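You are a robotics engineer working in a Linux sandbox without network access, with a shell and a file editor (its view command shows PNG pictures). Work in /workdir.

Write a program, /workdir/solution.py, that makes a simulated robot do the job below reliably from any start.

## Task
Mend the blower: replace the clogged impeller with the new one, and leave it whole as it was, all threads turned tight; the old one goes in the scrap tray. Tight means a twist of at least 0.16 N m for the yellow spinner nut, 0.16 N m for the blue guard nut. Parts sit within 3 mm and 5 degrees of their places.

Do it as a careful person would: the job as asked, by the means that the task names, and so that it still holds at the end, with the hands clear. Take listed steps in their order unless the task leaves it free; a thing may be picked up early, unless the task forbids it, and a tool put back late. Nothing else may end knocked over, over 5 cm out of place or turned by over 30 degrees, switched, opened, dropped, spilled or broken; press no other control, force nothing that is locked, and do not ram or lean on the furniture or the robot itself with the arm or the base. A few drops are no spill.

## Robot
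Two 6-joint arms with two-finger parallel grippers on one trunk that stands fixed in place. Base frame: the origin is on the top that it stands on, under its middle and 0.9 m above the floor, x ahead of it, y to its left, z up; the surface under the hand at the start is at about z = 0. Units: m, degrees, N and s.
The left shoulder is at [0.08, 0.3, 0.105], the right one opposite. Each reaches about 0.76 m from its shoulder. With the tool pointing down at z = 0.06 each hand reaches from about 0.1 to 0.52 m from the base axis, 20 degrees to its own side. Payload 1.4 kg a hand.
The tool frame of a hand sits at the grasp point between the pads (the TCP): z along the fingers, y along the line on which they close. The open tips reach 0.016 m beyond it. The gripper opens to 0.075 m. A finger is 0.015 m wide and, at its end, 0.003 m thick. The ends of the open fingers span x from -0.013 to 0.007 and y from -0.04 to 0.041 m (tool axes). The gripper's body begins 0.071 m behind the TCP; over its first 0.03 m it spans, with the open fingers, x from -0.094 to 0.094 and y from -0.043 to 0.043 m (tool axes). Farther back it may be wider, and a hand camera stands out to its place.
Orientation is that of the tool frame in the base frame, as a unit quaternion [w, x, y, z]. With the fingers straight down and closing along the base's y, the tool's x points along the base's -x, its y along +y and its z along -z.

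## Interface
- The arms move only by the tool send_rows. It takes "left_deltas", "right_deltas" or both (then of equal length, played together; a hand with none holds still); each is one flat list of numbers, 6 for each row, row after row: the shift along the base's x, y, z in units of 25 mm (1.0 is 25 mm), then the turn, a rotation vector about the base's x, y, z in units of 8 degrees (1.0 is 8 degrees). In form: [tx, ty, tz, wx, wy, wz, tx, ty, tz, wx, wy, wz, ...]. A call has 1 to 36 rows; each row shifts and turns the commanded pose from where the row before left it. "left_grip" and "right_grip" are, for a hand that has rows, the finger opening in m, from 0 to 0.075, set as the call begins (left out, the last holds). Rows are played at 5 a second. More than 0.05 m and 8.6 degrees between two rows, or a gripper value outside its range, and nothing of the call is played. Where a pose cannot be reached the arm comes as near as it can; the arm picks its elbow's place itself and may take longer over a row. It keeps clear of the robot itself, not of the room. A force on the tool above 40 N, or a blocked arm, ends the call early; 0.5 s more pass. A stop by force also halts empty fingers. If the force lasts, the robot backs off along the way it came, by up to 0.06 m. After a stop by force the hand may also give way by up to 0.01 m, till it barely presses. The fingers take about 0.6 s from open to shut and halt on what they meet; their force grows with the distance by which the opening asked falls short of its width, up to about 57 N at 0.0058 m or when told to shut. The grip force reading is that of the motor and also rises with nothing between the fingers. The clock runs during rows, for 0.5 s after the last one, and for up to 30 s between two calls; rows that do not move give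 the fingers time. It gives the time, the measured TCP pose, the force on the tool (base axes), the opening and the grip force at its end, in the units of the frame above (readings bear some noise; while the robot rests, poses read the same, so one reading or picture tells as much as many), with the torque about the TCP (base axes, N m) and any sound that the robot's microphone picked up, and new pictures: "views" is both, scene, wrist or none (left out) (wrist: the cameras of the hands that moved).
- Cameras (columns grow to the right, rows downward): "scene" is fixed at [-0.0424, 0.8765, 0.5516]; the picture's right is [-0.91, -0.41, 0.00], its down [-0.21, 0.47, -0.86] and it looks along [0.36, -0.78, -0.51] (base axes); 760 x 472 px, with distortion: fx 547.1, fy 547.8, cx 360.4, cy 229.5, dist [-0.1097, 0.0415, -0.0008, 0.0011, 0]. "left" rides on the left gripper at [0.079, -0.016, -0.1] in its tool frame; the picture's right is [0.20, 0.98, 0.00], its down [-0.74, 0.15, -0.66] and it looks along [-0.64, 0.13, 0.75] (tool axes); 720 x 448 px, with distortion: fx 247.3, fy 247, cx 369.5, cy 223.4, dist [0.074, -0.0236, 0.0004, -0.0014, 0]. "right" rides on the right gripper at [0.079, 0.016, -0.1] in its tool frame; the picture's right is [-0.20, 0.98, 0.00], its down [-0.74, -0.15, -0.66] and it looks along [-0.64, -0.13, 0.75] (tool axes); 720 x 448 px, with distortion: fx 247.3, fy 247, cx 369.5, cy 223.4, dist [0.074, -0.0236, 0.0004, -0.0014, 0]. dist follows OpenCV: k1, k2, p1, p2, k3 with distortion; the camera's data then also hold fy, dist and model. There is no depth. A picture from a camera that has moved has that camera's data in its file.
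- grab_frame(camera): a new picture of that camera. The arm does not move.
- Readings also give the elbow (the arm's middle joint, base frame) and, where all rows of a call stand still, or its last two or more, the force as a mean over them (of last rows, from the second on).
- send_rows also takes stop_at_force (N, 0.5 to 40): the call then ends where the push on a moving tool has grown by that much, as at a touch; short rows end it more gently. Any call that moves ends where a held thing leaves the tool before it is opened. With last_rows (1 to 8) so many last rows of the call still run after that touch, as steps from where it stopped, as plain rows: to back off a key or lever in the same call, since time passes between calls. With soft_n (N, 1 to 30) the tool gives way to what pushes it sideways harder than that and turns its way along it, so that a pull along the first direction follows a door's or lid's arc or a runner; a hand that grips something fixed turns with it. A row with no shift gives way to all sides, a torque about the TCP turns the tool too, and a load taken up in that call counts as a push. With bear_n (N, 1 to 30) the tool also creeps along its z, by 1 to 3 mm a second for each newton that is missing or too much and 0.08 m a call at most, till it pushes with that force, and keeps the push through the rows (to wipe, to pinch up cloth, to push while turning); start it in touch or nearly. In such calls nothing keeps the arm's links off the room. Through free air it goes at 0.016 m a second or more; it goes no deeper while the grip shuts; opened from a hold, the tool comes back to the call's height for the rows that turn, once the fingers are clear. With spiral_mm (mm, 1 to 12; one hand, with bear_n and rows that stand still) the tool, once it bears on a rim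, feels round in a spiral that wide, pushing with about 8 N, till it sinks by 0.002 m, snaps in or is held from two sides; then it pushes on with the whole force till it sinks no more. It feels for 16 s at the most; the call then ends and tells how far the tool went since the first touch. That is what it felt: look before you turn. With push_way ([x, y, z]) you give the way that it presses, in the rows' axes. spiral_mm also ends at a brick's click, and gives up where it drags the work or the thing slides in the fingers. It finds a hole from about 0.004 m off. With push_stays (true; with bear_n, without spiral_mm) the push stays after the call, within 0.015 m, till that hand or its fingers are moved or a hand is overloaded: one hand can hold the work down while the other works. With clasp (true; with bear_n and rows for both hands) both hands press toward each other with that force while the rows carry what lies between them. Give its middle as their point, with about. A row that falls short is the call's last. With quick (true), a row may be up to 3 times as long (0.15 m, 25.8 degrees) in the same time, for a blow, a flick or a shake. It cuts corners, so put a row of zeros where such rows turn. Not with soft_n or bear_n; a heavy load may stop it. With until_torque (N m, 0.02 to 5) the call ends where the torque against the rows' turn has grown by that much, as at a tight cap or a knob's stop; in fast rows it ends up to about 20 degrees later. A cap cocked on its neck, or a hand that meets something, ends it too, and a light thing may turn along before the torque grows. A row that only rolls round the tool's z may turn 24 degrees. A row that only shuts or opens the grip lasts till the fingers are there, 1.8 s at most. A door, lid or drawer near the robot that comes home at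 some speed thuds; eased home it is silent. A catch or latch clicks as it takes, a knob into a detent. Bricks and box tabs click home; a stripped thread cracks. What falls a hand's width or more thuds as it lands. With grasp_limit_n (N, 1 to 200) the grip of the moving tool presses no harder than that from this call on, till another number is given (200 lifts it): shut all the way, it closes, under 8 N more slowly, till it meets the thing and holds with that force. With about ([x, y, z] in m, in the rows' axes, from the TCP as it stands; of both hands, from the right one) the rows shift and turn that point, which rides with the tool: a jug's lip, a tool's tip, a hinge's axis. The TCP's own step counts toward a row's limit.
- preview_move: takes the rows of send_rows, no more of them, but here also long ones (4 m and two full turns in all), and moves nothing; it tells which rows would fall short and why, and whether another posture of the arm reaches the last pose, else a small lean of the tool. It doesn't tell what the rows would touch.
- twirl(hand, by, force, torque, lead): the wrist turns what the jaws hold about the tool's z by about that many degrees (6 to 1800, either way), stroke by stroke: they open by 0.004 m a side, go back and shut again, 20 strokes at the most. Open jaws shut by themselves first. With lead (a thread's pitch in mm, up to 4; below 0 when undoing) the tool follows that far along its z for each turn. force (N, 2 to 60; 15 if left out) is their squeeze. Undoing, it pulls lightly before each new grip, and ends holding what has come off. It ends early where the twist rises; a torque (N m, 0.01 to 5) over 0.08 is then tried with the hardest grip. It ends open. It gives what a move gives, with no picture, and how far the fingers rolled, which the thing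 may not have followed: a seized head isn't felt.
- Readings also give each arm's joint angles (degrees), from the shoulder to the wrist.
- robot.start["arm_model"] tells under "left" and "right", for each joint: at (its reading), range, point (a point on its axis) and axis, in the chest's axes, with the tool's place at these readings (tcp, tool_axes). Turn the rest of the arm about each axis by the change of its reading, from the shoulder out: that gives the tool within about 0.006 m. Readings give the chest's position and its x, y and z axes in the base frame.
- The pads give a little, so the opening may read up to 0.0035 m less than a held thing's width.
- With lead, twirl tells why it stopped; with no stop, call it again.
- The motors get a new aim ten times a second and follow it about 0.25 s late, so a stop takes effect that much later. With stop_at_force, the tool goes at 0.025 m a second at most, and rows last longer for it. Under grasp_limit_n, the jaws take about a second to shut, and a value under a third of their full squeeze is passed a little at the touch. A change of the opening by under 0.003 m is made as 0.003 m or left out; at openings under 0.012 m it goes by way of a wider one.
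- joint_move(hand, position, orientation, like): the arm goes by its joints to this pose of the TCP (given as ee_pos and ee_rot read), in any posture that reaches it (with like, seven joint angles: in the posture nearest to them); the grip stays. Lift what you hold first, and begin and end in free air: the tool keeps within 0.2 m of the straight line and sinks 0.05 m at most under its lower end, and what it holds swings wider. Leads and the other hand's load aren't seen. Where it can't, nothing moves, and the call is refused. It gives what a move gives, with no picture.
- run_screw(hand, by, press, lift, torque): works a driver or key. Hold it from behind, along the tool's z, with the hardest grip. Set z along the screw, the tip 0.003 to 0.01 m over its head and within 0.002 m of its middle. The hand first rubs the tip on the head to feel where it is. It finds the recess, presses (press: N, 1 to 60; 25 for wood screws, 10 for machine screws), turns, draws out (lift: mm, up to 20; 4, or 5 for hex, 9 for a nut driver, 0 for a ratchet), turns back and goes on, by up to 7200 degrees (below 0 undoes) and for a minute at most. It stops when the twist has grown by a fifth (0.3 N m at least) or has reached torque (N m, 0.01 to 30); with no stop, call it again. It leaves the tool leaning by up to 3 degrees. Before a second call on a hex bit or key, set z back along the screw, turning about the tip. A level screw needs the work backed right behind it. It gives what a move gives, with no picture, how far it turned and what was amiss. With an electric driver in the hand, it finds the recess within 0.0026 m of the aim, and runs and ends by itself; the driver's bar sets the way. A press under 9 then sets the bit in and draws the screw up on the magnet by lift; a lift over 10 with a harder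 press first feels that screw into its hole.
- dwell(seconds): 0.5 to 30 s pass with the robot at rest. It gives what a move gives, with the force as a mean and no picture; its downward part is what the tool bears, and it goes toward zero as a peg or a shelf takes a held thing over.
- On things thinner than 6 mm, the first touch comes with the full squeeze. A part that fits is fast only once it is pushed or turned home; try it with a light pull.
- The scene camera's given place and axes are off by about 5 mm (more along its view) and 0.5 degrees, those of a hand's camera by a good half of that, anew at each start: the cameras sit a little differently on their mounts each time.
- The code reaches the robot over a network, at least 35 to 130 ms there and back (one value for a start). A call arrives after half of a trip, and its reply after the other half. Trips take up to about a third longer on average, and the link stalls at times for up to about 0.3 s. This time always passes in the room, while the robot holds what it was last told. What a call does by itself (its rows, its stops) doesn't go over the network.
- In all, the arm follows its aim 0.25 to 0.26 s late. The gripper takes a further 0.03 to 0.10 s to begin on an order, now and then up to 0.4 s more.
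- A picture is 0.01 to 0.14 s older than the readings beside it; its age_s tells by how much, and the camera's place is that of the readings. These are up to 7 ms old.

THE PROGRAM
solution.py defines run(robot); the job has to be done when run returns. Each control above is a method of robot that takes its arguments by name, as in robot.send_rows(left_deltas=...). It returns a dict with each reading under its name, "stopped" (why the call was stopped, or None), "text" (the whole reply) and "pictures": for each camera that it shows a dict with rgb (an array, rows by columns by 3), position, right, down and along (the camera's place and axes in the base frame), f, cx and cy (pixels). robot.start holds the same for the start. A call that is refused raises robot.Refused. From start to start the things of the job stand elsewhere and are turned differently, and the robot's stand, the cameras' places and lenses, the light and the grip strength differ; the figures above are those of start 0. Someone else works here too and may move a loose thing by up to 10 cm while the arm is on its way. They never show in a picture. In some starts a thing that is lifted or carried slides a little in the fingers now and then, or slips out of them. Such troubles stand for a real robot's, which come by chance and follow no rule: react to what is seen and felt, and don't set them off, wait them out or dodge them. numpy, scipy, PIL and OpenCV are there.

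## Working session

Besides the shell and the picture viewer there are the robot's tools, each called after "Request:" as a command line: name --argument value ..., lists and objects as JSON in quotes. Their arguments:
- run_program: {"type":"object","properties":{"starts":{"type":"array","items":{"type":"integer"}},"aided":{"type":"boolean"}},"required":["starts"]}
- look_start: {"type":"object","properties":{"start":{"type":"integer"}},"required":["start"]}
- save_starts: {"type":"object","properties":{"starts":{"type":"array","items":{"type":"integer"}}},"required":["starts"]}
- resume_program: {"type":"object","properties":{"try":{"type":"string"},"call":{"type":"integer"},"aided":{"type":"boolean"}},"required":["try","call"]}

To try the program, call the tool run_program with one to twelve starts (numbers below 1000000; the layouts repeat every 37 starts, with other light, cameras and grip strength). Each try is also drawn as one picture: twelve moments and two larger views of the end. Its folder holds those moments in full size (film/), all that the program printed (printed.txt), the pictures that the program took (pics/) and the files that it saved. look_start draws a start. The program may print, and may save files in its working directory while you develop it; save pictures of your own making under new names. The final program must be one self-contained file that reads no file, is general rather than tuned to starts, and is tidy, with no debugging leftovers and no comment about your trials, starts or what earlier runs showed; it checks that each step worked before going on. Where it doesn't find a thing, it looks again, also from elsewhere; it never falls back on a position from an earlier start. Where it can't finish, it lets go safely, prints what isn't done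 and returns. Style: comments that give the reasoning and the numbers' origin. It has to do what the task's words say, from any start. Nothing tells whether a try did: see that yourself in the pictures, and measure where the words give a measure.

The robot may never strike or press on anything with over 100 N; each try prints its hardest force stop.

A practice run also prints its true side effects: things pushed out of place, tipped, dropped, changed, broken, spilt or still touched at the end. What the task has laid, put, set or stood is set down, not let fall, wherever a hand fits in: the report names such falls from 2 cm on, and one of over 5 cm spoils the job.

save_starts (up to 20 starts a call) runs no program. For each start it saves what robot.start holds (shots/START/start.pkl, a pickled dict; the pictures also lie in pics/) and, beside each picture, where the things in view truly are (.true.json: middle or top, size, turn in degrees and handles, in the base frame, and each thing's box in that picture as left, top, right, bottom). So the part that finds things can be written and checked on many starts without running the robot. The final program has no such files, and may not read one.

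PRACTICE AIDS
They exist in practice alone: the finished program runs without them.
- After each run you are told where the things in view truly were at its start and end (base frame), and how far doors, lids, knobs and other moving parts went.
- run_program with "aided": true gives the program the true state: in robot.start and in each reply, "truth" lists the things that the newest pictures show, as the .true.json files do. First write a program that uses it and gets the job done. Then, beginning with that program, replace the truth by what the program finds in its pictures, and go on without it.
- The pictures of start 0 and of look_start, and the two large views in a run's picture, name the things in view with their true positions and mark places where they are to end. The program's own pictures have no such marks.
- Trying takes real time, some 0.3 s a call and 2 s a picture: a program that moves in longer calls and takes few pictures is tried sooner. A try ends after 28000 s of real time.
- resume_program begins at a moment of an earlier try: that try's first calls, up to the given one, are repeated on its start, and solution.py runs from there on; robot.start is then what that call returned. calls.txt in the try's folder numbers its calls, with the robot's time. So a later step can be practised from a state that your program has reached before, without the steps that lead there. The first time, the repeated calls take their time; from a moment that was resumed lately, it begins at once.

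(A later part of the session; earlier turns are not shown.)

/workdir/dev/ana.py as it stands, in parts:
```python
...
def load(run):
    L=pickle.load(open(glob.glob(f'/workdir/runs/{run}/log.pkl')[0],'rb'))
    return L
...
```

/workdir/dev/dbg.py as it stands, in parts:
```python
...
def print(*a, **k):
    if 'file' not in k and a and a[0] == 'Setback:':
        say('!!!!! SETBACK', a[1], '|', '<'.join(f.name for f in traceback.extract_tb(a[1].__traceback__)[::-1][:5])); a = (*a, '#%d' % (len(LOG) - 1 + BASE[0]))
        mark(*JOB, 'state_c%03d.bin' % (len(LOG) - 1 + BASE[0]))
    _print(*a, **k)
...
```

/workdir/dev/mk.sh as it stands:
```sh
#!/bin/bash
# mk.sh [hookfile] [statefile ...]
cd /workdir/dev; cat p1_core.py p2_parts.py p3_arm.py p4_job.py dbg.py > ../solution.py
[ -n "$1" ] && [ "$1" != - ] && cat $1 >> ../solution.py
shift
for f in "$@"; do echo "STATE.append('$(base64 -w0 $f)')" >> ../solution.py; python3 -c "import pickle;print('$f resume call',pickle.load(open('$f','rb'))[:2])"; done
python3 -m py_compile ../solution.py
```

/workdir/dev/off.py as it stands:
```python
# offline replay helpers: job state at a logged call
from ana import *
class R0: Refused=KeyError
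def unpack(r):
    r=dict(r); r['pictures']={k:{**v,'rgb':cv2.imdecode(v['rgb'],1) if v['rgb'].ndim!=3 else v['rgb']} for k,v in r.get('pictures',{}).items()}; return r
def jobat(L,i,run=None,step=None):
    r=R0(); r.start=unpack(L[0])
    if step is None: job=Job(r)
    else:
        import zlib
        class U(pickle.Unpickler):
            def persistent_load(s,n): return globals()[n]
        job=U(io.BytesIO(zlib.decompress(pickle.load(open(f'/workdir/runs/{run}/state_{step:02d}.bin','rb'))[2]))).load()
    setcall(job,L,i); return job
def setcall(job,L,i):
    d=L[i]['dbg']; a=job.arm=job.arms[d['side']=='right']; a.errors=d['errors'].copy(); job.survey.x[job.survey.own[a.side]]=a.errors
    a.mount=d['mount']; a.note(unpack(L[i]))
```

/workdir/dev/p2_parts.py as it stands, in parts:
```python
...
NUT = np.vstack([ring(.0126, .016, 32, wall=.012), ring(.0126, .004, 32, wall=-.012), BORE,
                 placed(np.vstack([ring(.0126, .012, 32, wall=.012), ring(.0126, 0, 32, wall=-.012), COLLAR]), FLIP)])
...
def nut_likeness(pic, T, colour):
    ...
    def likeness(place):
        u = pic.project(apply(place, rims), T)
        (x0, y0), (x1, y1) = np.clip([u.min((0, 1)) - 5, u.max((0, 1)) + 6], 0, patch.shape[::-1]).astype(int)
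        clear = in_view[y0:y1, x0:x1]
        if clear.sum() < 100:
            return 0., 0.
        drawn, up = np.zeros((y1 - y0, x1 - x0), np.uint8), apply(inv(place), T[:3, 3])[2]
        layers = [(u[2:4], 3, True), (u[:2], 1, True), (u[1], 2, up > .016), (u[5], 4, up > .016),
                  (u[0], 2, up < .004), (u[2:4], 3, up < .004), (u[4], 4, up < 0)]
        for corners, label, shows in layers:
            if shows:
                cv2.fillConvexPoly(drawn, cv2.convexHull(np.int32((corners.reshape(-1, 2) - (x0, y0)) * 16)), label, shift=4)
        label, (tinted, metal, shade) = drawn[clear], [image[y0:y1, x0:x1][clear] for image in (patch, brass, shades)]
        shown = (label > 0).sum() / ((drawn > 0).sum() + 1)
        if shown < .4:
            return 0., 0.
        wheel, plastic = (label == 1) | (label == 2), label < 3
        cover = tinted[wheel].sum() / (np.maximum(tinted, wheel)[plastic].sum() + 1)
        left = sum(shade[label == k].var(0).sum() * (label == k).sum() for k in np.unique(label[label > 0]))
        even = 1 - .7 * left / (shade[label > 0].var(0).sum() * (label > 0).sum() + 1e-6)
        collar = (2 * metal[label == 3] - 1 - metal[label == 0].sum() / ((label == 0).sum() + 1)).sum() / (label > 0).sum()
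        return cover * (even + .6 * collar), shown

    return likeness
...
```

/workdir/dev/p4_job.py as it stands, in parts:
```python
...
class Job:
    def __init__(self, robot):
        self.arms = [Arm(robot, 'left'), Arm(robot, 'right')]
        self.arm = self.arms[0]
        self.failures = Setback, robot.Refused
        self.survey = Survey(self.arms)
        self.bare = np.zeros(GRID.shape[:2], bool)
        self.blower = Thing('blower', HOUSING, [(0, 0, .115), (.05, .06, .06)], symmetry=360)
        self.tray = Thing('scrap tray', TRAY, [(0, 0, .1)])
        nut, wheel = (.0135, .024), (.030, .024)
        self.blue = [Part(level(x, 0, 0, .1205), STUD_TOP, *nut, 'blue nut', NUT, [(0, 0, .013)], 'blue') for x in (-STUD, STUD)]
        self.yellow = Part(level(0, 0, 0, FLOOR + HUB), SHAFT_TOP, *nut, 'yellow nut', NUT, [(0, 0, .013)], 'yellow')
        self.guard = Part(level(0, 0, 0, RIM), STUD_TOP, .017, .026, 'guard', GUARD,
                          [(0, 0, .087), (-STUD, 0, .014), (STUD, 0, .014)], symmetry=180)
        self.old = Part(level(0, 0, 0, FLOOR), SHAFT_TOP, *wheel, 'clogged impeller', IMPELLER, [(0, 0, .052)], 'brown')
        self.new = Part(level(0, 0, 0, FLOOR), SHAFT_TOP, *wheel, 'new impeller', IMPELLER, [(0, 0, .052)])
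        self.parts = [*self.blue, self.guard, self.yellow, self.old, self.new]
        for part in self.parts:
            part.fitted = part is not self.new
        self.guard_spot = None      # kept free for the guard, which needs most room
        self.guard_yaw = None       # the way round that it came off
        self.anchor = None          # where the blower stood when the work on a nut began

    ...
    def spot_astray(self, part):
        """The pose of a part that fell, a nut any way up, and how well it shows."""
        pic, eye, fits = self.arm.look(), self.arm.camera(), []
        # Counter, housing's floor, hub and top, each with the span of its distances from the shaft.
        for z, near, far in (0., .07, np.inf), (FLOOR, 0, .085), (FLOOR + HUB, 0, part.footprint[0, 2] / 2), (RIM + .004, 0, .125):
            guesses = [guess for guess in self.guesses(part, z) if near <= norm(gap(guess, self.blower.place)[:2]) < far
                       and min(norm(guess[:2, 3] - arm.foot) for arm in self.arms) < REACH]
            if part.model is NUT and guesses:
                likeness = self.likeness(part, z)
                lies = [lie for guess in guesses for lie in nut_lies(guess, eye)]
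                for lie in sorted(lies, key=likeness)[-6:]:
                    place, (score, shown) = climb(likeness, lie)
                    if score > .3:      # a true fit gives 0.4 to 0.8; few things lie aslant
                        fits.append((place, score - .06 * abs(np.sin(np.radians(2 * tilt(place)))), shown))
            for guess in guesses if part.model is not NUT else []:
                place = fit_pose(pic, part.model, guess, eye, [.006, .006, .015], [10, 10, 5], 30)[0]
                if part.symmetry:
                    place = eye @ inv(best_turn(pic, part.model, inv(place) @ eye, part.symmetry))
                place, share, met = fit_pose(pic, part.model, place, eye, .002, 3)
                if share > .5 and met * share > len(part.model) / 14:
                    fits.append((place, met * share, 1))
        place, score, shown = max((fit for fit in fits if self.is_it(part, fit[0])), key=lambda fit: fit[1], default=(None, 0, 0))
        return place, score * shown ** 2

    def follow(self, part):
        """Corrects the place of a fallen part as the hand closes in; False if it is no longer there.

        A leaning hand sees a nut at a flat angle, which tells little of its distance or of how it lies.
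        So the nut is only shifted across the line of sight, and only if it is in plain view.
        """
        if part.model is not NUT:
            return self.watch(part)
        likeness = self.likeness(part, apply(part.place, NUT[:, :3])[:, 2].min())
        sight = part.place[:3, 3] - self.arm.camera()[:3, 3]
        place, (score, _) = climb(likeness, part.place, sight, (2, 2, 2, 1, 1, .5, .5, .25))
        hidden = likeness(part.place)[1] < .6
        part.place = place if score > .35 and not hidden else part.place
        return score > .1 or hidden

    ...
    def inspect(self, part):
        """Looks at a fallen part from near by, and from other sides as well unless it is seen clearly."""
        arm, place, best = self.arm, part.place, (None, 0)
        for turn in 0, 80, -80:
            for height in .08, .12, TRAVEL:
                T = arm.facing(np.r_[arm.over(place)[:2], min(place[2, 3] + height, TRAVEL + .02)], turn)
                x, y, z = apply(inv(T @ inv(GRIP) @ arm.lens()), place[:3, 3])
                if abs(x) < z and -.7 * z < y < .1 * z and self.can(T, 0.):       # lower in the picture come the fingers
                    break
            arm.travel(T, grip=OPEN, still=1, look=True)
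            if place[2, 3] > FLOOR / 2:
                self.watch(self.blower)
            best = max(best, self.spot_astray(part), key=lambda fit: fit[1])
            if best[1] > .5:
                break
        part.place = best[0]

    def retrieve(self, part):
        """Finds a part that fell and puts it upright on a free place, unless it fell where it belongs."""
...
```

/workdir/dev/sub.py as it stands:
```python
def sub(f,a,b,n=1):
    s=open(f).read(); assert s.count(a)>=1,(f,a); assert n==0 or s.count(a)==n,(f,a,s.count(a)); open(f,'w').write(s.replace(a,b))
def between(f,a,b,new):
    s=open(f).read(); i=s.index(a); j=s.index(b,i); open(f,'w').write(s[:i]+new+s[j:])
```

```bash
cd /workdir/dev; cat nd5.py | head -70
```

```text
import pickle,numpy as np,collections,itertools
R=[x for x in pickle.load(open('nd4.pkl','rb')) if x[1] is not None]
wrap=lambda a,p=360:(a+p/2)%p-p/2
def score(r,mode,w,k,fl,pen,e=.7):
    t,a,cover=r[:,:3].T; n=r[:,3:8]; v=r[:,8:13]; tot,tot2,m3,m0=r[:,13:].T; N=n[:,1:].sum(1)
    even=1-e*(v[:,1:].sum(1)/(tot+fl*N+1e-6) if mode==0 else v[:,[1,2,4]].sum(1)/(tot2+fl*N+1e-6))
    col=(k*m3-n[:,3]-(k-1)*n[:,3]*m0/(n[:,0]+1))/N
    return cover*(even+w*col)-pen*np.abs(np.sin(np.radians(2*t)))
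lab={}
for d,r in R:
    if 80<d['t']['tilt']<100 and not d['fake']:
        s=score(r,1,1.5,3,.01,0); side=np.abs(r[:,0]-90)<5; ax=d['t']['yaw']+90
        v=[s[side&(np.abs(wrap(r[:,1]-ax-f))<30)].max(initial=0) for f in (0,180)]
        lab[d['ep']]=lab.get(d['ep'],0)+(v[0]-v[1])*np.array([np.cos(np.radians(ax)),np.sin(np.radians(ax))])
def ev(*a,show=False):
    ok=collections.defaultdict(list); sc=[]
    for d,r in R:
        s=score(r,*a); b=r[s.argmax()]; tt=d['t']['tilt']
        good=abs(b[0]-tt)<20 and (not 80<tt<100 or abs(wrap(b[1]-np.degrees(np.arctan2(*lab[d['ep']][::-1]))))<25)
        ok[(int(round(tt/45)),'y' if d['fake'] or d['t']['name'][0]=='y' else 'b')].append(good); sc.append((s.max(),good))
        if show and not good: print(d['run'],d['i'],d['fake'],tt,int(b[0]),round(s.max(),2),int(d['d']*100))
    sc=np.array(sc)
    return sum(map(sum,ok.values())),{k:'%d/%d'%(sum(v),len(v)) for k,v in sorted(ok.items())},np.percentile(sc[sc[:,1]>0,0],[3,20,50]).round(2)
if __name__=='__main__':
    print(ev(0,0,2,0,.06)); print(ev(0,.6,2,0,.06))
    res=sorted(((ev(*a),a) for a in itertools.product((0,1),(.5,1,1.5),(2,3,4),(0,.01,.03),(.04,.08,.12))),key=lambda x:-x[0][0])
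    for r in res[:8]: print(r)
    ev(*res[0][1],show=True)
```

```bash
cd /workdir/dev; cat > e.py <<'EOF'
from sub import *
sub('p2_parts.py', """        even = 1 - .7 * left / (shade[label > 0].var(0).sum() * (label > 0).sum() + 1e-6)
        collar = (2 * metal[label == 3] - 1 - metal[label == 0].sum() / ((label == 0).sum() + 1)).sum() / (label > 0).sum()
        return cover * (even + .6 * collar), shown
""", """        even = 1 - .7 * left / ((shade[label > 0].var(0).sum() + .03) * (label > 0).sum())     # 0.03: the picture's grain
        around = metal[label == 0].sum() / ((label == 0).sum() + 1)
        collar = (4 * metal[label == 3] - 1 - 3 * around).sum() / (label > 0).sum()
        return cover * (even + .5 * collar), shown
""")
sub('p4_job.py', """                    if score > .3:      # a true fit gives 0.4 to 0.8; few things lie aslant
                        fits.append((place, score - .06 * abs""", """                    if score > .35:     # a true fit gives 0.5 to 0.9; few things lie aslant
                        fits.append((place, score - .08 * abs""")
sub('p4_job.py', "place if score > .35 and not hidden", "place if score > .4 and not hidden")
sub('p4_job.py', "if best[1] > .5:", "if best[1] > .6:")
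sub('p4_job.py', """                for part in self.parts:
                    if part.astray:
                        self.retrieve(part)
""", """                for part in sorted(self.parts, key=lambda part: part.model is NUT):     # a nut may lie in a larger part
                    if part.astray:
                        self.retrieve(part)
""")
EOF
python3 e.py; ./mk.sh - && timeout 500 python3 fake.py 0 8 2>&1 | tail -5; ./mk.sh h_slip.py
```

```text
0 ended at step 12 836.1999999999985
   cpu 8 sim 836 calls 440 pics 160 spots []
8 ended at step 12 854.199999999999
   cpu 10 sim 854 calls 451 pics 166 spots []
```

Request:
run_program --starts '[22,24,32,35]' --aided true

```text
start 22: the program ran to its end; ended at 702 s after 302 calls; force stops 0; side effects: none; picture: runs/026_start22/film.png
truly, at the start (base frame, m): spare hood blower middle [0.331, -0.166, 0.064], turned -84.0 degrees; new impeller middle [0.174, 0.056, 0.026], turned -18.0 degrees; grey inlet guard middle [0.321, -0.167, 0.128], turned -84.0 degrees; yellow spinner nut middle [0.321, -0.167, 0.093], turned -84.0 degrees; blue guard nut middle [0.311, -0.069, 0.129], turned -84.0 degrees; blue guard nut middle [0.331, -0.264, 0.129], turned -84.0 degrees; clogged impeller middle [0.321, -0.167, 0.075], turned -84.0 degrees; scrap tray top [0.368, 0.107, 0.004], turned -110.0 degrees; measuring jug middle [0.6, 0.26, 0.073], turned 110.0 degrees; scrap tray middle [0.368, 0.107, 0.015], turned -110.0 degrees; dial middle [0.65, -0.35, 0.048], turned to 0.0 degrees (shut 0.0, open 355.0); washing-up liquid middle [0.63, -0.44, 0.113], turned -80.0 degrees; kitchen timer middle [0.65, -0.35, 0.017], turned -90.0 degrees; new grease filter middle [0.34, -0.593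, 0.004], its own corners [[0.162, -0.333, 0.005], [0.162, -0.855, 0.005], [0.519, -0.855, 0.005], [0.519, -0.332, 0.005]], 100% lying open; saucepan middle [0.585, -0.02, 0.067], turned -90.0 degrees; scrubbing brush middle [0.615, -0.56, 0.042], turned -95.0 degrees
truly, at the end (base frame, m): spare hood blower middle [0.334, -0.165, 0.064], turned -84.0 degrees; new impeller middle [0.174, 0.056, 0.026], turned -18.0 degrees; grey inlet guard middle [0.035, -0.526, 0.012], turned 151.0 degrees; yellow spinner nut middle [0.046, -0.697, 0.011], turned -78.0 degrees; blue guard nut middle [0.196, -0.052, 0.008], turned -51.0 degrees; blue guard nut middle [0.12, -0.047, 0.008], turned 68.0 degrees; clogged impeller middle [0.071, -0.681, 0.026], turned 119.0 degrees; scrap tray top [0.368, 0.107, 0.004], turned -110.0 degrees; new carbon filter middle [0.328, -0.605, 0.002], its own corners [[0.149, -0.345, 0.002], [0.15, -0.867, 0.002], [0.507, -0.867, 0.002], [0.508, -0.344, 0.002]], 100% lying open; new grease filter middle [0.34, -0.593, 0.004], its own corners [[0.162, -0.333, 0.005], [0.162, -0.855, 0.005], [0.519, -0.855, 0.005], [0.519, -0.332, 0.005]], 100% lying open; teaspoon middle [0.0, -0.18, 0.007], turned -86.0 degrees
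truly, parts that move: dial turns from 0 (shut) to 355 (open) degrees: 0 at the start, 0 to 0 on the way, 0 at the end
Setback: practice drop blue nut #97
Setback: practice drop guard #138
Setback: practice drop yellow nut #205
Setback: there is no way to grip the yellow nut #249
Setback: there is no way to grip the yellow nut #259
Setback: there is no way to grip the yellow nut #269
Setback: there is no way to grip the yellow nut #279
Setback: there is no way to grip the yellow nut #289
Setback: there is no way to grip the yellow nut #299
NOT DONE take off the spinner nut
ended at step 5 702.1

start 24: the program ran to its end; ended at 7090 s after 1610 calls; force stops 0; side effects: none; picture: runs/026_start24/film.png
truly, at the start (base frame, m): spare hood blower middle [0.193, -0.082, 0.064], turned -89.0 degrees; new impeller middle [0.177, 0.181, 0.026], turned -169.0 degrees; grey inlet guard middle [0.182, -0.082, 0.128], turned -89.0 degrees; yellow spinner nut middle [0.182, -0.082, 0.093], turned -89.0 degrees; blue guard nut middle [0.181, 0.016, 0.129], turned -89.0 degrees; blue guard nut middle [0.184, -0.18, 0.129], turned -89.0 degrees; clogged impeller middle [0.182, -0.082, 0.075], turned -89.0 degrees; scrap tray top [0.369, 0.222, 0.004], turned -98.0 degrees; scrap tray middle [0.369, 0.222, 0.015], turned -98.0 degrees; measuring jug middle [0.6, 0.31, 0.073], turned 110.0 degrees; washing-up liquid middle [0.63, -0.39, 0.113], turned -80.0 degrees; dial middle [0.65, -0.3, 0.048], turned to 0.0 degrees (shut 0.0, open 355.0); kitchen timer middle [0.65, -0.3, 0.017], turned -90.0 degrees; new grease filter middle [0.34, -0.543, 0.004], its own corners [[0.162, -0.283, 0.005], [0.162, -0.805, 0.005], [0.519, -0.805, 0.005],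 [0.519, -0.282, 0.005]], 100% lying open; saucepan middle [0.585, 0.03, 0.067], turned -90.0 degrees; new carbon filter middle [0.328, -0.555, 0.002], its own corners [[0.149, -0.295, 0.002], [0.15, -0.817, 0.002], [0.507, -0.817, 0.002], [0.508, -0.294, 0.002]], 100% lying open
truly, at the end (base frame, m): spare hood blower middle [0.193, -0.082, 0.064], turned -89.0 degrees; new impeller middle [0.177, 0.181, 0.026], turned -169.0 degrees; grey inlet guard middle [0.182, -0.082, 0.128], turned -89.0 degrees; yellow spinner nut middle [0.182, -0.082, 0.093], turned -89.0 degrees; blue guard nut middle [0.34, -0.217, 0.008], turned 162.0 degrees; blue guard nut middle [0.677, -0.166, 0.008], turned 87.0 degrees; clogged impeller middle [0.182, -0.082, 0.075], turned -89.0 degrees; scrap tray top [0.369, 0.222, 0.004], turned -98.0 degrees; new carbon filter middle [0.328, -0.555, 0.002], its own corners [[0.149, -0.295, 0.002], [0.15, -0.817, 0.002], [0.507, -0.817, 0.002], [0.508, -0.294, 0.002]], 100% lying open; new grease filter middle [0.34, -0.543, 0.004], its own corners [[0.162, -0.283, 0.005], [0.162, -0.805, 0.005], [0.519, -0.805, 0.005], [0.519, -0.282, 0.005]], 100% lying open; teaspoon middle [0.0, -0.13, 0.007], turned -86.0 degrees
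truly, parts that move: dial turns from 0 (shut) to 355 (open) degrees: 0 at the start, 0 to 0 on the way, 0 at the end; top drawer unit drawer slides from 0 (shut) to 475 (open) mm: 0 at the start, 0 to 0 on the way, 0 at the end
Setback: practice drop blue nut #60
Setback: practice drop blue nut #139
Setback: the blue nut cannot be put upright #420
Setback: the blue nut cannot be put upright #701
Setback: the blue nut cannot be put upright #982
Setback: the blue nut cannot be put upright #1263
Setback: the blue nut cannot be put upright #1544
Setback: the way was blocked #1607
NOT DONE take off the second guard nut
ended at step 3 7089.6

start 32: the program ran to its end; ended at 621 s after 283 calls; force stops 0; side effects: none; picture: runs/026_start32/film.png
truly, at the start (base frame, m): spare hood blower middle [0.303, 0.103, 0.064], turned -80.0 degrees; new impeller middle [0.209, 0.397, 0.026], turned 155.0 degrees; grey inlet guard middle [0.293, 0.101, 0.128], turned -80.0 degrees; yellow spinner nut middle [0.293, 0.101, 0.093], turned -80.0 degrees; blue guard nut middle [0.276, 0.198, 0.129], turned -80.0 degrees; blue guard nut middle [0.311, 0.005, 0.129], turned -80.0 degrees; clogged impeller middle [0.293, 0.101, 0.075], turned -80.0 degrees; scrap tray top [0.41, 0.467, 0.004], turned -99.0 degrees; new grease filter middle [0.39, -0.293, 0.004], its own corners [[0.212, -0.033, 0.005], [0.212, -0.555, 0.005], [0.569, -0.555, 0.005], [0.569, -0.032, 0.005]], 100% lying open; new carbon filter middle [0.378, -0.305, 0.002], its own corners [[0.199, -0.045, 0.002], [0.2, -0.567, 0.002], [0.557, -0.567, 0.002], [0.558, -0.044, 0.002]], 100% lying open; scrap tray middle [0.41, 0.467, 0.015], turned -99.0 degrees; saucepan middle [0.635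, 0.28, 0.067], turned -90.0 degrees; scrubbing brush middle [0.665, -0.26, 0.042], turned -95.0 degrees; sponge middle [0.655, -0.393, 0.016]; washing-up liquid middle [0.68, -0.14, 0.113], turned -80.0 degrees; measuring jug middle [0.65, 0.56, 0.073], turned 110.0 degrees
truly, at the end (base frame, m): spare hood blower middle [0.303, 0.105, 0.064], turned -80.0 degrees; new impeller middle [0.209, 0.397, 0.026], turned 155.0 degrees; grey inlet guard middle [0.219, 0.557, 0.012], turned 19.0 degrees; yellow spinner nut middle [0.28, 0.309, 0.011], turned 94.0 degrees; blue guard nut middle [0.358, 0.28, 0.008], turned -81.0 degrees; blue guard nut middle [0.409, 0.236, 0.008], turned -40.0 degrees; clogged impeller middle [0.26, 0.288, 0.026], turned 17.0 degrees; scrap tray top [0.41, 0.467, 0.004], turned -99.0 degrees; scrap tray middle [0.41, 0.467, 0.015], turned -99.0 degrees; new carbon filter middle [0.378, -0.305, 0.002], its own corners [[0.199, -0.045, 0.002], [0.2, -0.567, 0.002], [0.557, -0.567, 0.002], [0.558, -0.044, 0.002]], 100% lying open; new grease filter middle [0.39, -0.293, 0.004], its own corners [[0.212, -0.033, 0.005], [0.212, -0.555, 0.005], [0.569, -0.555, 0.005], [0.569, -0.032, 0.005]], 100% lying open
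truly, parts that move: dial turns from 0 (shut) to 355 (open) degrees: 0 at the start, 0 to 0 on the way, 0 at the end
Setback: practice drop yellow nut #182
Setback: there is no way to grip the yellow nut #230
Setback: there is no way to grip the yellow nut #240
Setback: there is no way to grip the yellow nut #250
Setback: there is no way to grip the yellow nut #260
Setback: there is no way to grip the yellow nut #270
Setback: there is no way to grip the yellow nut #280
NOT DONE take off the spinner nut
ended at step 5 620.8

start 35: the program ran to its end; ended at 1296 s after 378 calls; force stops 0; side effects: blower clogged was dropped, not set down; picture: runs/026_start35/film.png
truly, at the start (base frame, m): spare hood blower middle [0.302, 0.126, 0.064], turned -54.0 degrees; new impeller middle [0.202, 0.437, 0.026], turned 121.0 degrees; grey inlet guard middle [0.294, 0.12, 0.128], turned -54.0 degrees; yellow spinner nut middle [0.294, 0.12, 0.093], turned -54.0 degrees; blue guard nut middle [0.236, 0.2, 0.129], turned -54.0 degrees; blue guard nut middle [0.351, 0.04, 0.129], turned -54.0 degrees; clogged impeller middle [0.294, 0.12, 0.075], turned -54.0 degrees; scrap tray top [0.399, 0.447, 0.004], turned -73.0 degrees; new grease filter middle [0.39, -0.293, 0.004], its own corners [[0.212, -0.033, 0.005], [0.212, -0.555, 0.005], [0.569, -0.555, 0.005], [0.569, -0.032, 0.005]], 100% lying open; new carbon filter middle [0.378, -0.305, 0.002], its own corners [[0.199, -0.045, 0.002], [0.2, -0.567, 0.002], [0.557, -0.567, 0.002], [0.558, -0.044, 0.002]], 100% lying open; scrap tray middle [0.399, 0.447, 0.015], turned -73.0 degrees; saucepan middle [0.635, 0.28, 0.067], turned -90.0 degrees; scrubbing brush middle [0.665, -0.26, 0.042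], turned -95.0 degrees; sponge middle [0.655, -0.393, 0.016]; washing-up liquid middle [0.68, -0.14, 0.113], turned -80.0 degrees; measuring jug middle [0.65, 0.56, 0.073], turned 110.0 degrees
truly, at the end (base frame, m): spare hood blower middle [0.301, 0.127, 0.064], turned -55.0 degrees; new impeller middle [0.202, 0.437, 0.026], turned 121.0 degrees; grey inlet guard middle [0.216, 0.602, 0.012], turned 46.0 degrees; yellow spinner nut middle [0.261, 0.288, 0.008], turned -134.0 degrees; blue guard nut middle [0.35, 0.288, 0.008], turned 71.0 degrees; blue guard nut middle [0.296, 0.332, 0.008], turned 11.0 degrees; clogged impeller middle [0.317, 0.104, 0.101], turned -49.0 degrees; scrap tray top [0.399, 0.447, 0.004], turned -73.0 degrees; top drawer unit drawer middle [0.157, -0.477, -0.122], slid to 0.0 (shut 0.0, open 0.475); scrap tray middle [0.399, 0.447, 0.015], turned -73.0 degrees; new carbon filter middle [0.378, -0.305, 0.002], its own corners [[0.199, -0.045, 0.002], [0.2, -0.567, 0.002], [0.557, -0.567, 0.002], [0.558, -0.044, 0.002]], 100% lying open; new grease filter middle [0.39, -0.293, 0.004], its own corners [[0.212, -0.033, 0.005], [0.212, -0.555, 0.005], [0.569, -0.555, 0.005], [0.569, -0.032, 0.005]], 100% lying open
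truly, parts that move: top drawer unit drawer slides from 0 (shut) to 475 (open) mm: 0 at the start, 0 to 0 on the way, 0 at the end; dial turns from 0 (shut) to 355 (open) degrees: 0 at the start, 0 to 0 on the way, 0 at the end
Setback: practice drop clogged impeller #207
Setback: the clogged impeller is nowhere to be seen #235
Setback: the clogged impeller is nowhere to be seen #263
Setback: the clogged impeller is nowhere to be seen #291
Setback: the clogged impeller is nowhere to be seen #319
Setback: the clogged impeller is nowhere to be seen #347
Setback: the clogged impeller is nowhere to be seen #375
NOT DONE put the clogged impeller in the scrap tray
ended at step 6 1296.1
```

```bash
cd /workdir/dev; cat n.sh f.sh sh.py; W=170 ./f.sh 026_start22 200 252 'DROP|astray|SETBACK|bring_out|park|put_down|watch' | head -50
```

```text
#!/bin/bash
# n.sh run from to [width]  : compact notes between call numbers
awk -v a=$2 -v b=$3 '/^#/{n=substr($1,2)+0; if(n>=a&&n<=b) print}' /workdir/runs/$1/notes.txt | grep -v -E "${X:-watch blower|obs ok}" | sed -E 's/ t=[0-9]+//; s/ miss / m/; s/  +/ /g' | cut -c1-${4:-150}
#!/bin/bash
# f.sh run from to [keep-regex]
X='watch|obs ok|settle|stroke' ./n.sh $1 $2 $3 230 | grep -E "${4:-astray|held|pick<|put_down<|DROP|SETBACK|=====}" | grep -v let_go | sed -E 's/ m\[[^]]*\]//; s/to seat \[[^]]*\]//; s/share//; s/chi 0//; s/F \[.*Mz [-0-9.]*//; s/est-truth/e/' | cut -c1-${W:-135}
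# sh.py run:i,j,k run:i ...  -> m.jpg
from off import *
ims=[]
for a in sys.argv[1:]:
    run,idx=a.split(':'); L=load(run)
    for i in map(int,idx.split(',')):
        while not L[i]['pictures'] or L[i]['dbg']['side'] not in L[i]['pictures']: i+=1
        p=pic(L[i]); im=cv2.resize(p.rgb[...,::-1],None,fx=.66,fy=.66,interpolation=cv2.INTER_AREA)[:230]; cv2.putText(im,f'{run[-2:]} {i}',(5,20),0,.6,(0,0,255),2); ims.append(im)
sheet(ims,3)
#205 DROP yellow nut from [311.3 -101.3 200.0] [([0.352, -0.162, 0.06], 180)]
#205 !!!!! SETBACK practice drop yellow nut | send<swing<travel<free_spot<park
#208 astray yellow nut [361.3 -157.2 53.6 38.0 -164.0] 0.18 e [4.6 3.4 -0.1] yaw -164/79 tilt 180
#210 astray yellow nut [357.8 -154.8 53.6 38.0 -133.0] 0.31 e [2.5 3.6 -0.1] yaw -133/79 tilt 180
#213 astray yellow nut None 0.00 
#216 astray yellow nut [352.8 -160.2 49.0 0.0 0.0] 0.51 e [0.8 1.8 -3.0] yaw 2/79 tilt 180
#221 approach<bring_out r [325.4 -164.7 79.8] y27 l20  w41.6 
#222 pick<bring_out r [324.9 -164.2 79.7] y27 l20  w21.7 
#231 travel<park r [62.6 -684.1 70.9] y-129 l20  w21.7 P 
#232 put_down<park r [61.3 -683.2 41.2] y-129 l19  w21.7 
#233 lower<put_down r [61.7 -683.4 39.4] y-129 l19  w21.7 
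#234 lower<put_down r [61.9 -684.0 39.1] y-129 l20  w21.7 
#235 lower<put_down r [61.5 -684.0 38.6] y-129 l20  w21.7 
#236 lower<put_down r [61.2 -683.8 37.8] y-130 l20  w21.7 
#243 astray yellow nut [36.3 -700.7 0.0 0.0 0.0] 0.48 e [-9.7 -3.7 -3.0] yaw 16/-78 tilt 180
#246 astray yellow nut None 0.00 
#249 astray yellow nut [42.1 -701.7 13.0 90.0 152.0] 0.33 e [-10.9 -0.9 2.0] yaw 152/-78 tilt 180
#249 !!!!! SETBACK there is no way to grip the yellow nut | any_grip<pick_up<retrieve<attempt
```

```bash
cd /workdir/dev; for r in 22:90:145 32:178:232 35:200:215 24:55:150; do IFS=: read s a b <<< "$r"; echo "== $s"; W=150 ./f.sh 026_start$s $a $b 'DROP|astray|SETBACK|bring_out' | head -24; done; python3 sh.py 026_start22:208,216,243,246 026_start32:184,192,224,227 026_start35:207,209,211,213
```

```text
== 22
#97 DROP blue nut from [302.1 -170.9 201.2] [([0.196, -0.052, 0.008], 0), ([0.315, -0.194, 0.125], 0)]
#97 !!!!! SETBACK practice drop blue nut | send<swing<travel<free_spot<park
#100 astray blue nut [314.6 -190.4 120.0 0.0 0.0] 0.54 e [-0.4 3.6 3.0] yaw -12/-114 tilt 0
#101 astray blue nut [314.6 -192.5 120.0 0.0 0.0] 0.56 e [-0.4 1.5 3.0] yaw -16/-114 tilt 0
#102 astray blue nut [317.1 -193.4 120.0 0.0 0.0] 0.74 e [2.1 0.6 3.0] yaw 10/-114 tilt 0
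#103 astray follow True [316.8 -191.5 119.1 0.0 0.0] e [1.8 2.5 2.1] yaw -4/-114 tilt 0
#106 astray follow True [316.5 -189.7 118.1 0.0 0.0] e [1.5 4.3 1.1] yaw 18/-114 tilt 0
#138 DROP guard from [334.5 -192.5 200.4] [([0.334, -0.178, 0.139], 7)]
#138 !!!!! SETBACK practice drop guard | send<swing<travel<free_spot<park
#141 astray guard [334.2 -177.3 127.6 7.3 5.8] 173.44 e [1.7 0.8 0.5] yaw 93/-87 tilt 7
#142 astray guard [333.8 -176.0 127.6 7.3 8.5] 187.96 e [1.3 2.2 0.5] yaw 94/-87 tilt 7
#143 astray guard [334.1 -176.6 127.5 7.3 5.0] 191.95 e [1.6 1.5 0.4] yaw 93/-87 tilt 7
#143 astray follow True [334.1 -176.6 127.5 7.3 5.0] e [1.6 1.5 0.4] yaw 93/-87 tilt 7
== 32
#182 DROP yellow nut from [296.0 101.4 200.3] [([0.312, 0.08, 0.06], 180)]
#182 !!!!! SETBACK practice drop yellow nut | send<line<travel<free_spot<park
#185 astray yellow nut [314.1 78.0 49.0 0.0 0.0] 0.20 e [2.1 -2.0 -3.0] yaw 10/-3 tilt 180
#187 astray yellow nut [314.3 79.7 49.0 0.0 0.0] 0.33 e [2.3 -0.3 -3.0] yaw -12/-3 tilt 180
#190 astray yellow nut [307.8 82.8 53.6 38.0 -43.0] 0.16 e [-0.6 -0.5 -0.1] yaw -43/-3 tilt 180
#193 astray yellow nut [315.1 79.1 49.0 0.0 0.0] 0.41 e [3.1 -0.9 -3.0] yaw 6/-3 tilt 180
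#198 approach<bring_out l [294.0 101.7 79.5] y-40 l20  w41.6 
#200 pick<bring_out l [296.4 100.1 78.4] y-40 l20  w22.9 
#224 astray yellow nut [281.9 315.0 4.6 38.0 -135.0] 0.32 e [-1.6 2.5 -0.1] yaw -135/94 tilt 180
#227 astray yellow nut [279.5 307.6 0.0 0.0 0.0] 0.31 e [-0.5 -1.4 -3.0] yaw -0/94 tilt 180
#230 astray yellow nut [278.1 302.5 4.6 38.0 86.0] 0.10 e [-1.5 -1.6 -0.1] yaw 86/94 tilt 180
#230 !!!!! SETBACK there is no way to grip the yellow nut | any_grip<pick_up<retrieve<attempt
== 35
#207 DROP clogged impeller from [314.0 136.8 199.7] [([0.317, 0.104, 0.101], 47)]
#207 !!!!! SETBACK practice drop clogged impeller | send<swing<travel<scrap_old<attempt
#210 astray clogged impeller None 0.00 
#211 astray clogged impeller None 0.00 
#212 astray clogged impeller None 0.00 
#213 astray clogged impeller None 0.00 
#214 astray clogged impeller None 0.00 
#215 astray clogged impeller None 0.00 
== 24
#60 DROP blue nut from [231.7 -19.5 201.3] [([0.209, -0.006, 0.129], 0), ([0.184, -0.18, 0.129], 0)]
#60 !!!!! SETBACK practice drop blue nut | send<swing<travel<free_spot<park
#63 astray blue nut [211.1 -5.0 120.0 0.0 0.0] 0.72 e [2.1 1.0 -1.0] yaw -6/-152 tilt 0
#64 astray blue nut [211.7 -4.2 120.0 0.0 0.0] 0.69 e [2.7 1.8 -1.0] yaw 22/-152 tilt 0
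#65 astray follow True [211.7 -4.2 120.0 0.0 0.0] e [2.7 1.8 -1.0] yaw 54/-152 tilt 0
#67 astray follow True [211.5 -3.9 120.1 0.0 0.0] e [2.5 2.1 -0.9] yaw 34/-152 tilt 0
#139 DROP blue nut from [215.2 -177.3 209.1] [([0.34, -0.217, 0.008], 0), ([0.677, -0.166, 0.008], 180)]
#139 !!!!! SETBACK practice drop blue nut | send<swing<travel<free_spot<park
#142 astray blue nut None 0.00 
#143 astray blue nut None 0.00 
#144 astray blue nut None 0.00 
#145 astray blue nut None 0.00 
#146 astray blue nut None 0.00 
#147 astray blue nut None 0.00 
#148 astray blue nut None 0.00 
#149 astray blue nut None 0.00 
#150 astray blue nut None 0.00 
```

View /workdir/dev/m.jpg

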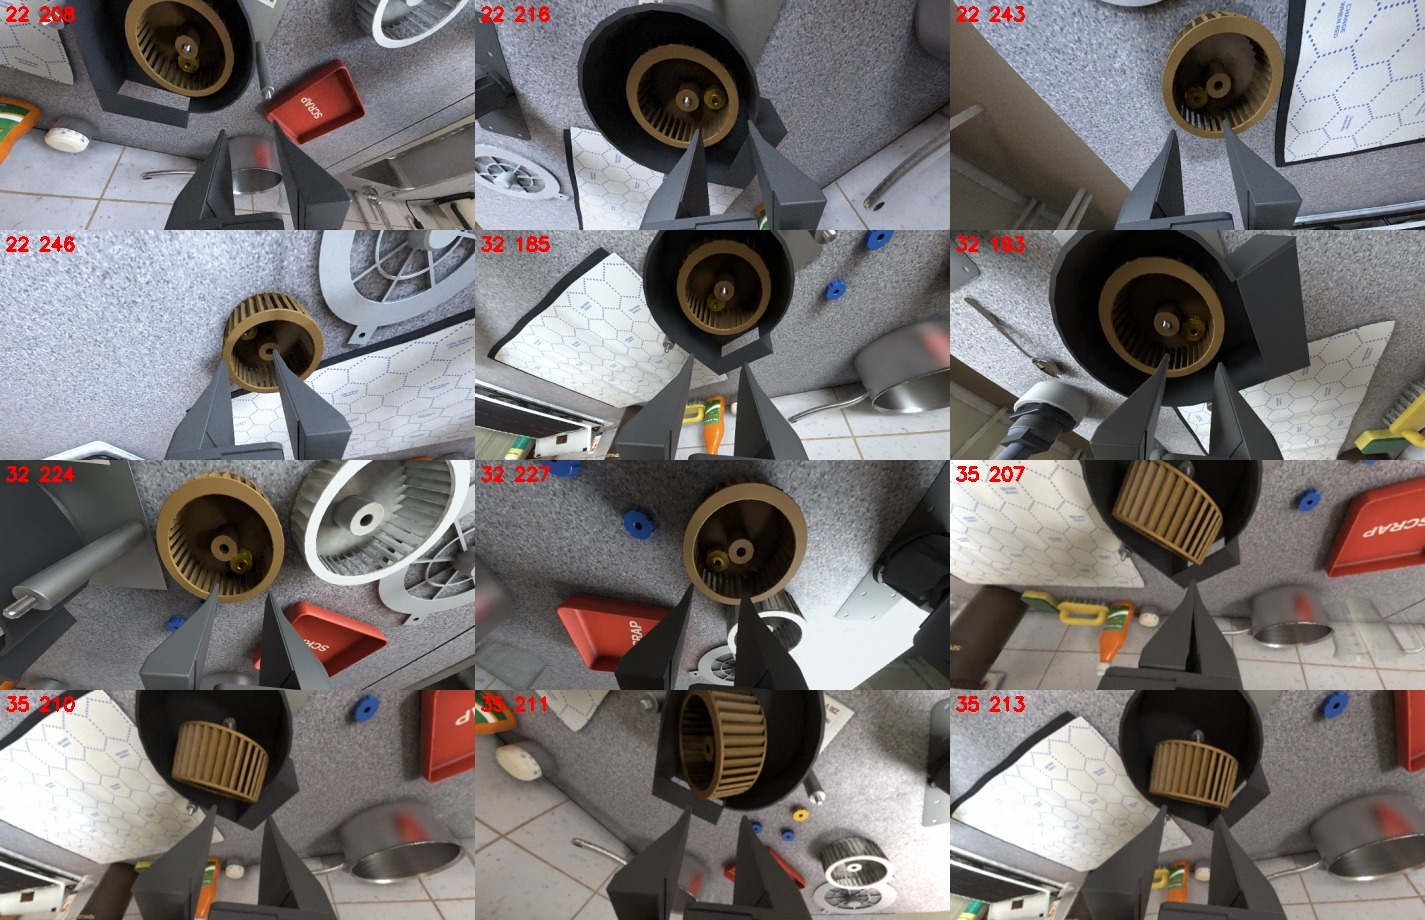

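```bash
cd /workdir/runs; grep -l "left the fingers" */printed.txt; for f in $(grep -l "left the fingers" */printed.txt); do d=$(dirname $f); grep -m2 -B3 "SETBACK.*left the fingers" $d/notes.txt | sed -E 's/ miss \[[^]]*\]//; s/F \[.*Mz [-0-9.]*//' | cut -c1-170 | tail -3; done; ls -d */ | wc -l; ls -d */ | tr '\n' ' '
```

```text
009_start4/printed.txt
012_start23/printed.txt
018_start14/printed.txt
018_start25/printed.txt
023_start20/printed.txt
#228 t=483      held share 0.94 n 49 chi 0 [-1.6 0.2 0.2 0.1 -0.5 -0.0] to seat [-173.2 273.8 -25.1 0.0 -0.4 172.8] tilt 0.2 est-truth [3.2 5.7 0.9] yaw 72/-142 tilt 0
#229 t=486 travel<line_up r [208.8 148.9 200.1] y72 l25  w0.0  heard: thud | stopped in row 6 (right hand): the held thing left the tool; the commanded pose is now the me
#229 t=486 !!!!! SETBACK the new impeller left the fingers | send<line<travel<line_up<slide_on
#98 t=204      held share 0.79 n 23 chi 0 [-1.9 -0.5 2.8 -0.2 0.7 0.1] to seat [181.7 133.9 -98.5 0.4 0.5 33.7] tilt 0.7 est-truth [-2.7 -0.0 -3.0] yaw 12/-112 tilt 0
#99 t=206 travel<free_spot l [319.8 288.0 183.8] y-2 l12  w0.0  stopped in row 6 (left hand): the held thing left the tool; the commanded pose is now the measured one
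#99 t=206 !!!!! SETBACK the blue nut left the fingers | send<send<line<travel<free_spot
#219 t=441 lift<pick l [240.0 108.7 117.7] y-47 l20  w23.0  
#220 t=442 lift<pick l [240.0 108.9 128.0] y-47 l20  w0.0  stopped in row 3 (left hand): the held thing left the tool; the commanded pose is now the measured one
#220 t=442 !!!!! SETBACK the clogged impeller left the fingers | send<send<line<lift<pick
#227 t=525      held share 0.72 n 50 chi 0 [0.6 0.2 0.4 0.2 -0.2 -0.1] to seat [2.8 1.6 85.1 0.9 -4.3 41.0] tilt 4.3 est-truth [2.0 2.1 0.0] yaw -49/-90 tilt 4
#228 t=526 travel<free_spot r [361.3 -118.5 200.5] y-49 l23  w0.0  stopped in row 1 (right hand): the held thing left the tool; the commanded pose is now the measured one
#228 t=526 !!!!! SETBACK the clogged impeller left the fingers | send<line<travel<free_spot<park
48
002_start1/ 004_start0/ 005_start0/ 006_start0/ 009_start0/ 009_start23/ 009_start34/ 009_start4/ 010_start0/ 010_start23/ 010_start34/ 010_start4/ 012_start0/ 012_start23/ 012_start34/ 012_start4/ 013_start0/ 014_start10/ 014_start12/ 014_start7/ 014_start8/ 015_start13/ 015_start15/ 015_start16/ 015_start18/ 016_start13/ 016_start15/ 016_start17/ 016_start18/ 017_start18/ 018_start11/ 018_start14/ 018_start19/ 018_start25/ 019_start19/ 020_start19/ 021_start19/ 022_start20/ 022_start21/ 022_start27/ 022_start31/ 023_start20/ 024_start27/ 025_start31/ 026_start22/ 026_start24/ 026_start32/ 026_start35/ 
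```

```bash
cd /workdir/dev; cat > sl.py <<'EOF'
from off import *
import re
for run in ['009_start4','012_start23','018_start14','018_start25','023_start20']:
    L=load(run)
    for i,e in enumerate(L):
        if 'left the tool' in e.get('text',''):
            print('==',run,i)
            for j in range(max(0,i-7),i+1):
                d=L[j].get('dbg'); s=d['side'] if d else 'left'
                print('  ',j,round(L[j]['clock'],1),np.round(np.array(L[j][s+'_ee_pos'])*1000),'w',L[j][s+'_gripper_width'],'sq',L[j][s+'_gripper_force'], len(L[j]['call'][1].get(s+'_deltas',[]))//6)
            for j in range(i,min(i+12,len(L))):
                t=[(x['name'],x['centre'],x.get('tilt')) for x in L[j].get('truth',[]) if 'centre' in x and ('nut' in x['name'] or 'impeller' in x['name'])]
                if t: print(j,t); break
EOF
python3 sl.py 2>&1 | cut -c1-330
```

```text
== 009_start4 296
   289 512.9 [127.  53. 208.] w 0.0421 sq 0.0 9
   290 514.6 [125.  52.  80.] w 0.0421 sq 0.0 6
   291 515.7 [126.  52.  43.] w 0.0421 sq 0.0 2
   292 516.7 [128.  52.  22.] w 0.0421 sq 0.0 2
   293 517.5 [125.  53.  19.] w 0.0421 sq 0.1 1
   294 518.9 [125.  53.  19.] w 0.023 sq 59.0 1
   295 520.1 [126.  54.  43.] w 0.023 sq 59.1 3
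   296 521.7 [124.  56. 184.] w 0.0 sq 44.7 6
296 [('new impeller', [0.265, -0.118, 0.075], 0), ('yellow spinner nut', [0.148, 0.175, 0.008], 180), ('blue guard nut', [0.124, -0.013, 0.008], 0), ('blue guard nut', [0.439, -0.198, 0.008], 0), ('clogged impeller', [0.387, 0.191, 0.03], 0)]
== 012_start23 229
   222 476.6 [185. 160. 222.] w 0.0419 sq 0.0 8
   223 478.2 [185. 160. 109.] w 0.0419 sq 0.1 5
   224 479.3 [183. 161.  73.] w 0.0419 sq 0.1 2
   225 480.4 [182. 162.  52.] w 0.0419 sq 0.1 2
   226 481.2 [183. 163.  50.] w 0.0419 sq 0.1 1
   227 482.2 [184. 163.  50.] w 0.0224 sq 55.1 1
   228 483.4 [183. 162.  73.] w 0.0224 sq 54.6 3
   229 485.7 [182. 162. 222.] w 0.0 sq 42.5 6
229 [('new impeller', [0.227, 0.122, 0.026], 0), ('yellow spinner nut', [0.066, -0.591, 0.008], 0), ('blue guard nut', [0.135, -0.58, 0.008], 0), ('blue guard nut', [0.088, 0.09, 0.008], 0), ('clogged impeller', [0.399, 0.122, 0.03], 0)]
== 018_start14 99
   92 195.5 [330. 280.  93.] w 0.0422 sq 0.1 5
   93 197.2 [323. 287.  84.] w 0.0422 sq 0.1 2
   94 198.9 [324. 288.  46.] w 0.0422 sq 0.1 2
   95 200.7 [322. 287.  23.] w 0.0422 sq 0.1 2
   96 201.5 [322. 289.  23.] w 0.0422 sq 0.0 1
   97 202.7 [322. 289.  23.] w 0.0234 sq 51.0 1
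   98 203.9 [321. 288.  47.] w 0.0234 sq 51.3 3
   99 205.7 [318. 288. 193.] w 0.0 sq 37.7 6
99 [('new impeller', [0.183, 0.444, 0.026], 0), ('yellow spinner nut', [0.225, 0.118, 0.093], 0), ('blue guard nut', [0.491, 0.257, 0.013], 162), ('blue guard nut', [0.316, 0.08, 0.129], 0), ('clogged impeller', [0.225, 0.118, 0.075], 0)]
== 018_start25 220
   213 434.4 [238. 114.  84.] w 0.0423 sq 0.0 1
   214 435.2 [238. 115.  84.] w 0.0423 sq 0.0 1
   215 436.1 [239. 114.  85.] w 0.023 sq 52.7 1
   216 437.3 [239. 115.  94.] w 0.023 sq 52.5 3
   217 438.5 [240. 115. 104.] w 0.023 sq 52.8 3
   218 439.6 [240. 115. 114.] w 0.023 sq 53.3 3
   219 440.8 [240. 116. 124.] w 0.023 sq 53.5 3
   220 442.3 [240. 116. 134.] w 0.0 sq 38.8 3
220 [('new impeller', [0.213, 0.453, 0.026], 0), ('yellow spinner nut', [0.296, 0.289, 0.008], 0), ('blue guard nut', [0.35, 0.244, 0.008], 0), ('blue guard nut', [0.394, 0.191, 0.008], 0), ('clogged impeller', [0.238, 0.11, 0.075], 0)]
== 023_start20 23
   16 516.9 [ 353. -119.   85.] w 0.023 sq 55.1 1
   17 518.2 [ 354. -119.   94.] w 0.023 sq 54.6 3
   18 519.4 [ 353. -119.  103.] w 0.023 sq 55.3 3
   19 520.7 [ 354. -119.  114.] w 0.023 sq 55.2 3
   20 521.9 [ 354. -119.  124.] w 0.023 sq 55.4 3
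   21 523.2 [ 354. -119.  134.] w 0.023 sq 55.0 3
   22 524.9 [ 354. -118.  171.] w 0.023 sq 54.9 5
   23 525.9 [ 357. -119.  207.] w 0.0 sq 39.9 1
23 [('new impeller', [0.074, 0.113, 0.026], 0), ('yellow spinner nut', [0.349, -0.09, 0.082], 173), ('blue guard nut', [0.286, 0.049, 0.008], 0), ('blue guard nut', [0.088, -0.589, 0.008], 0), ('clogged impeller', [0.356, -0.118, 0.1], 7)]
```

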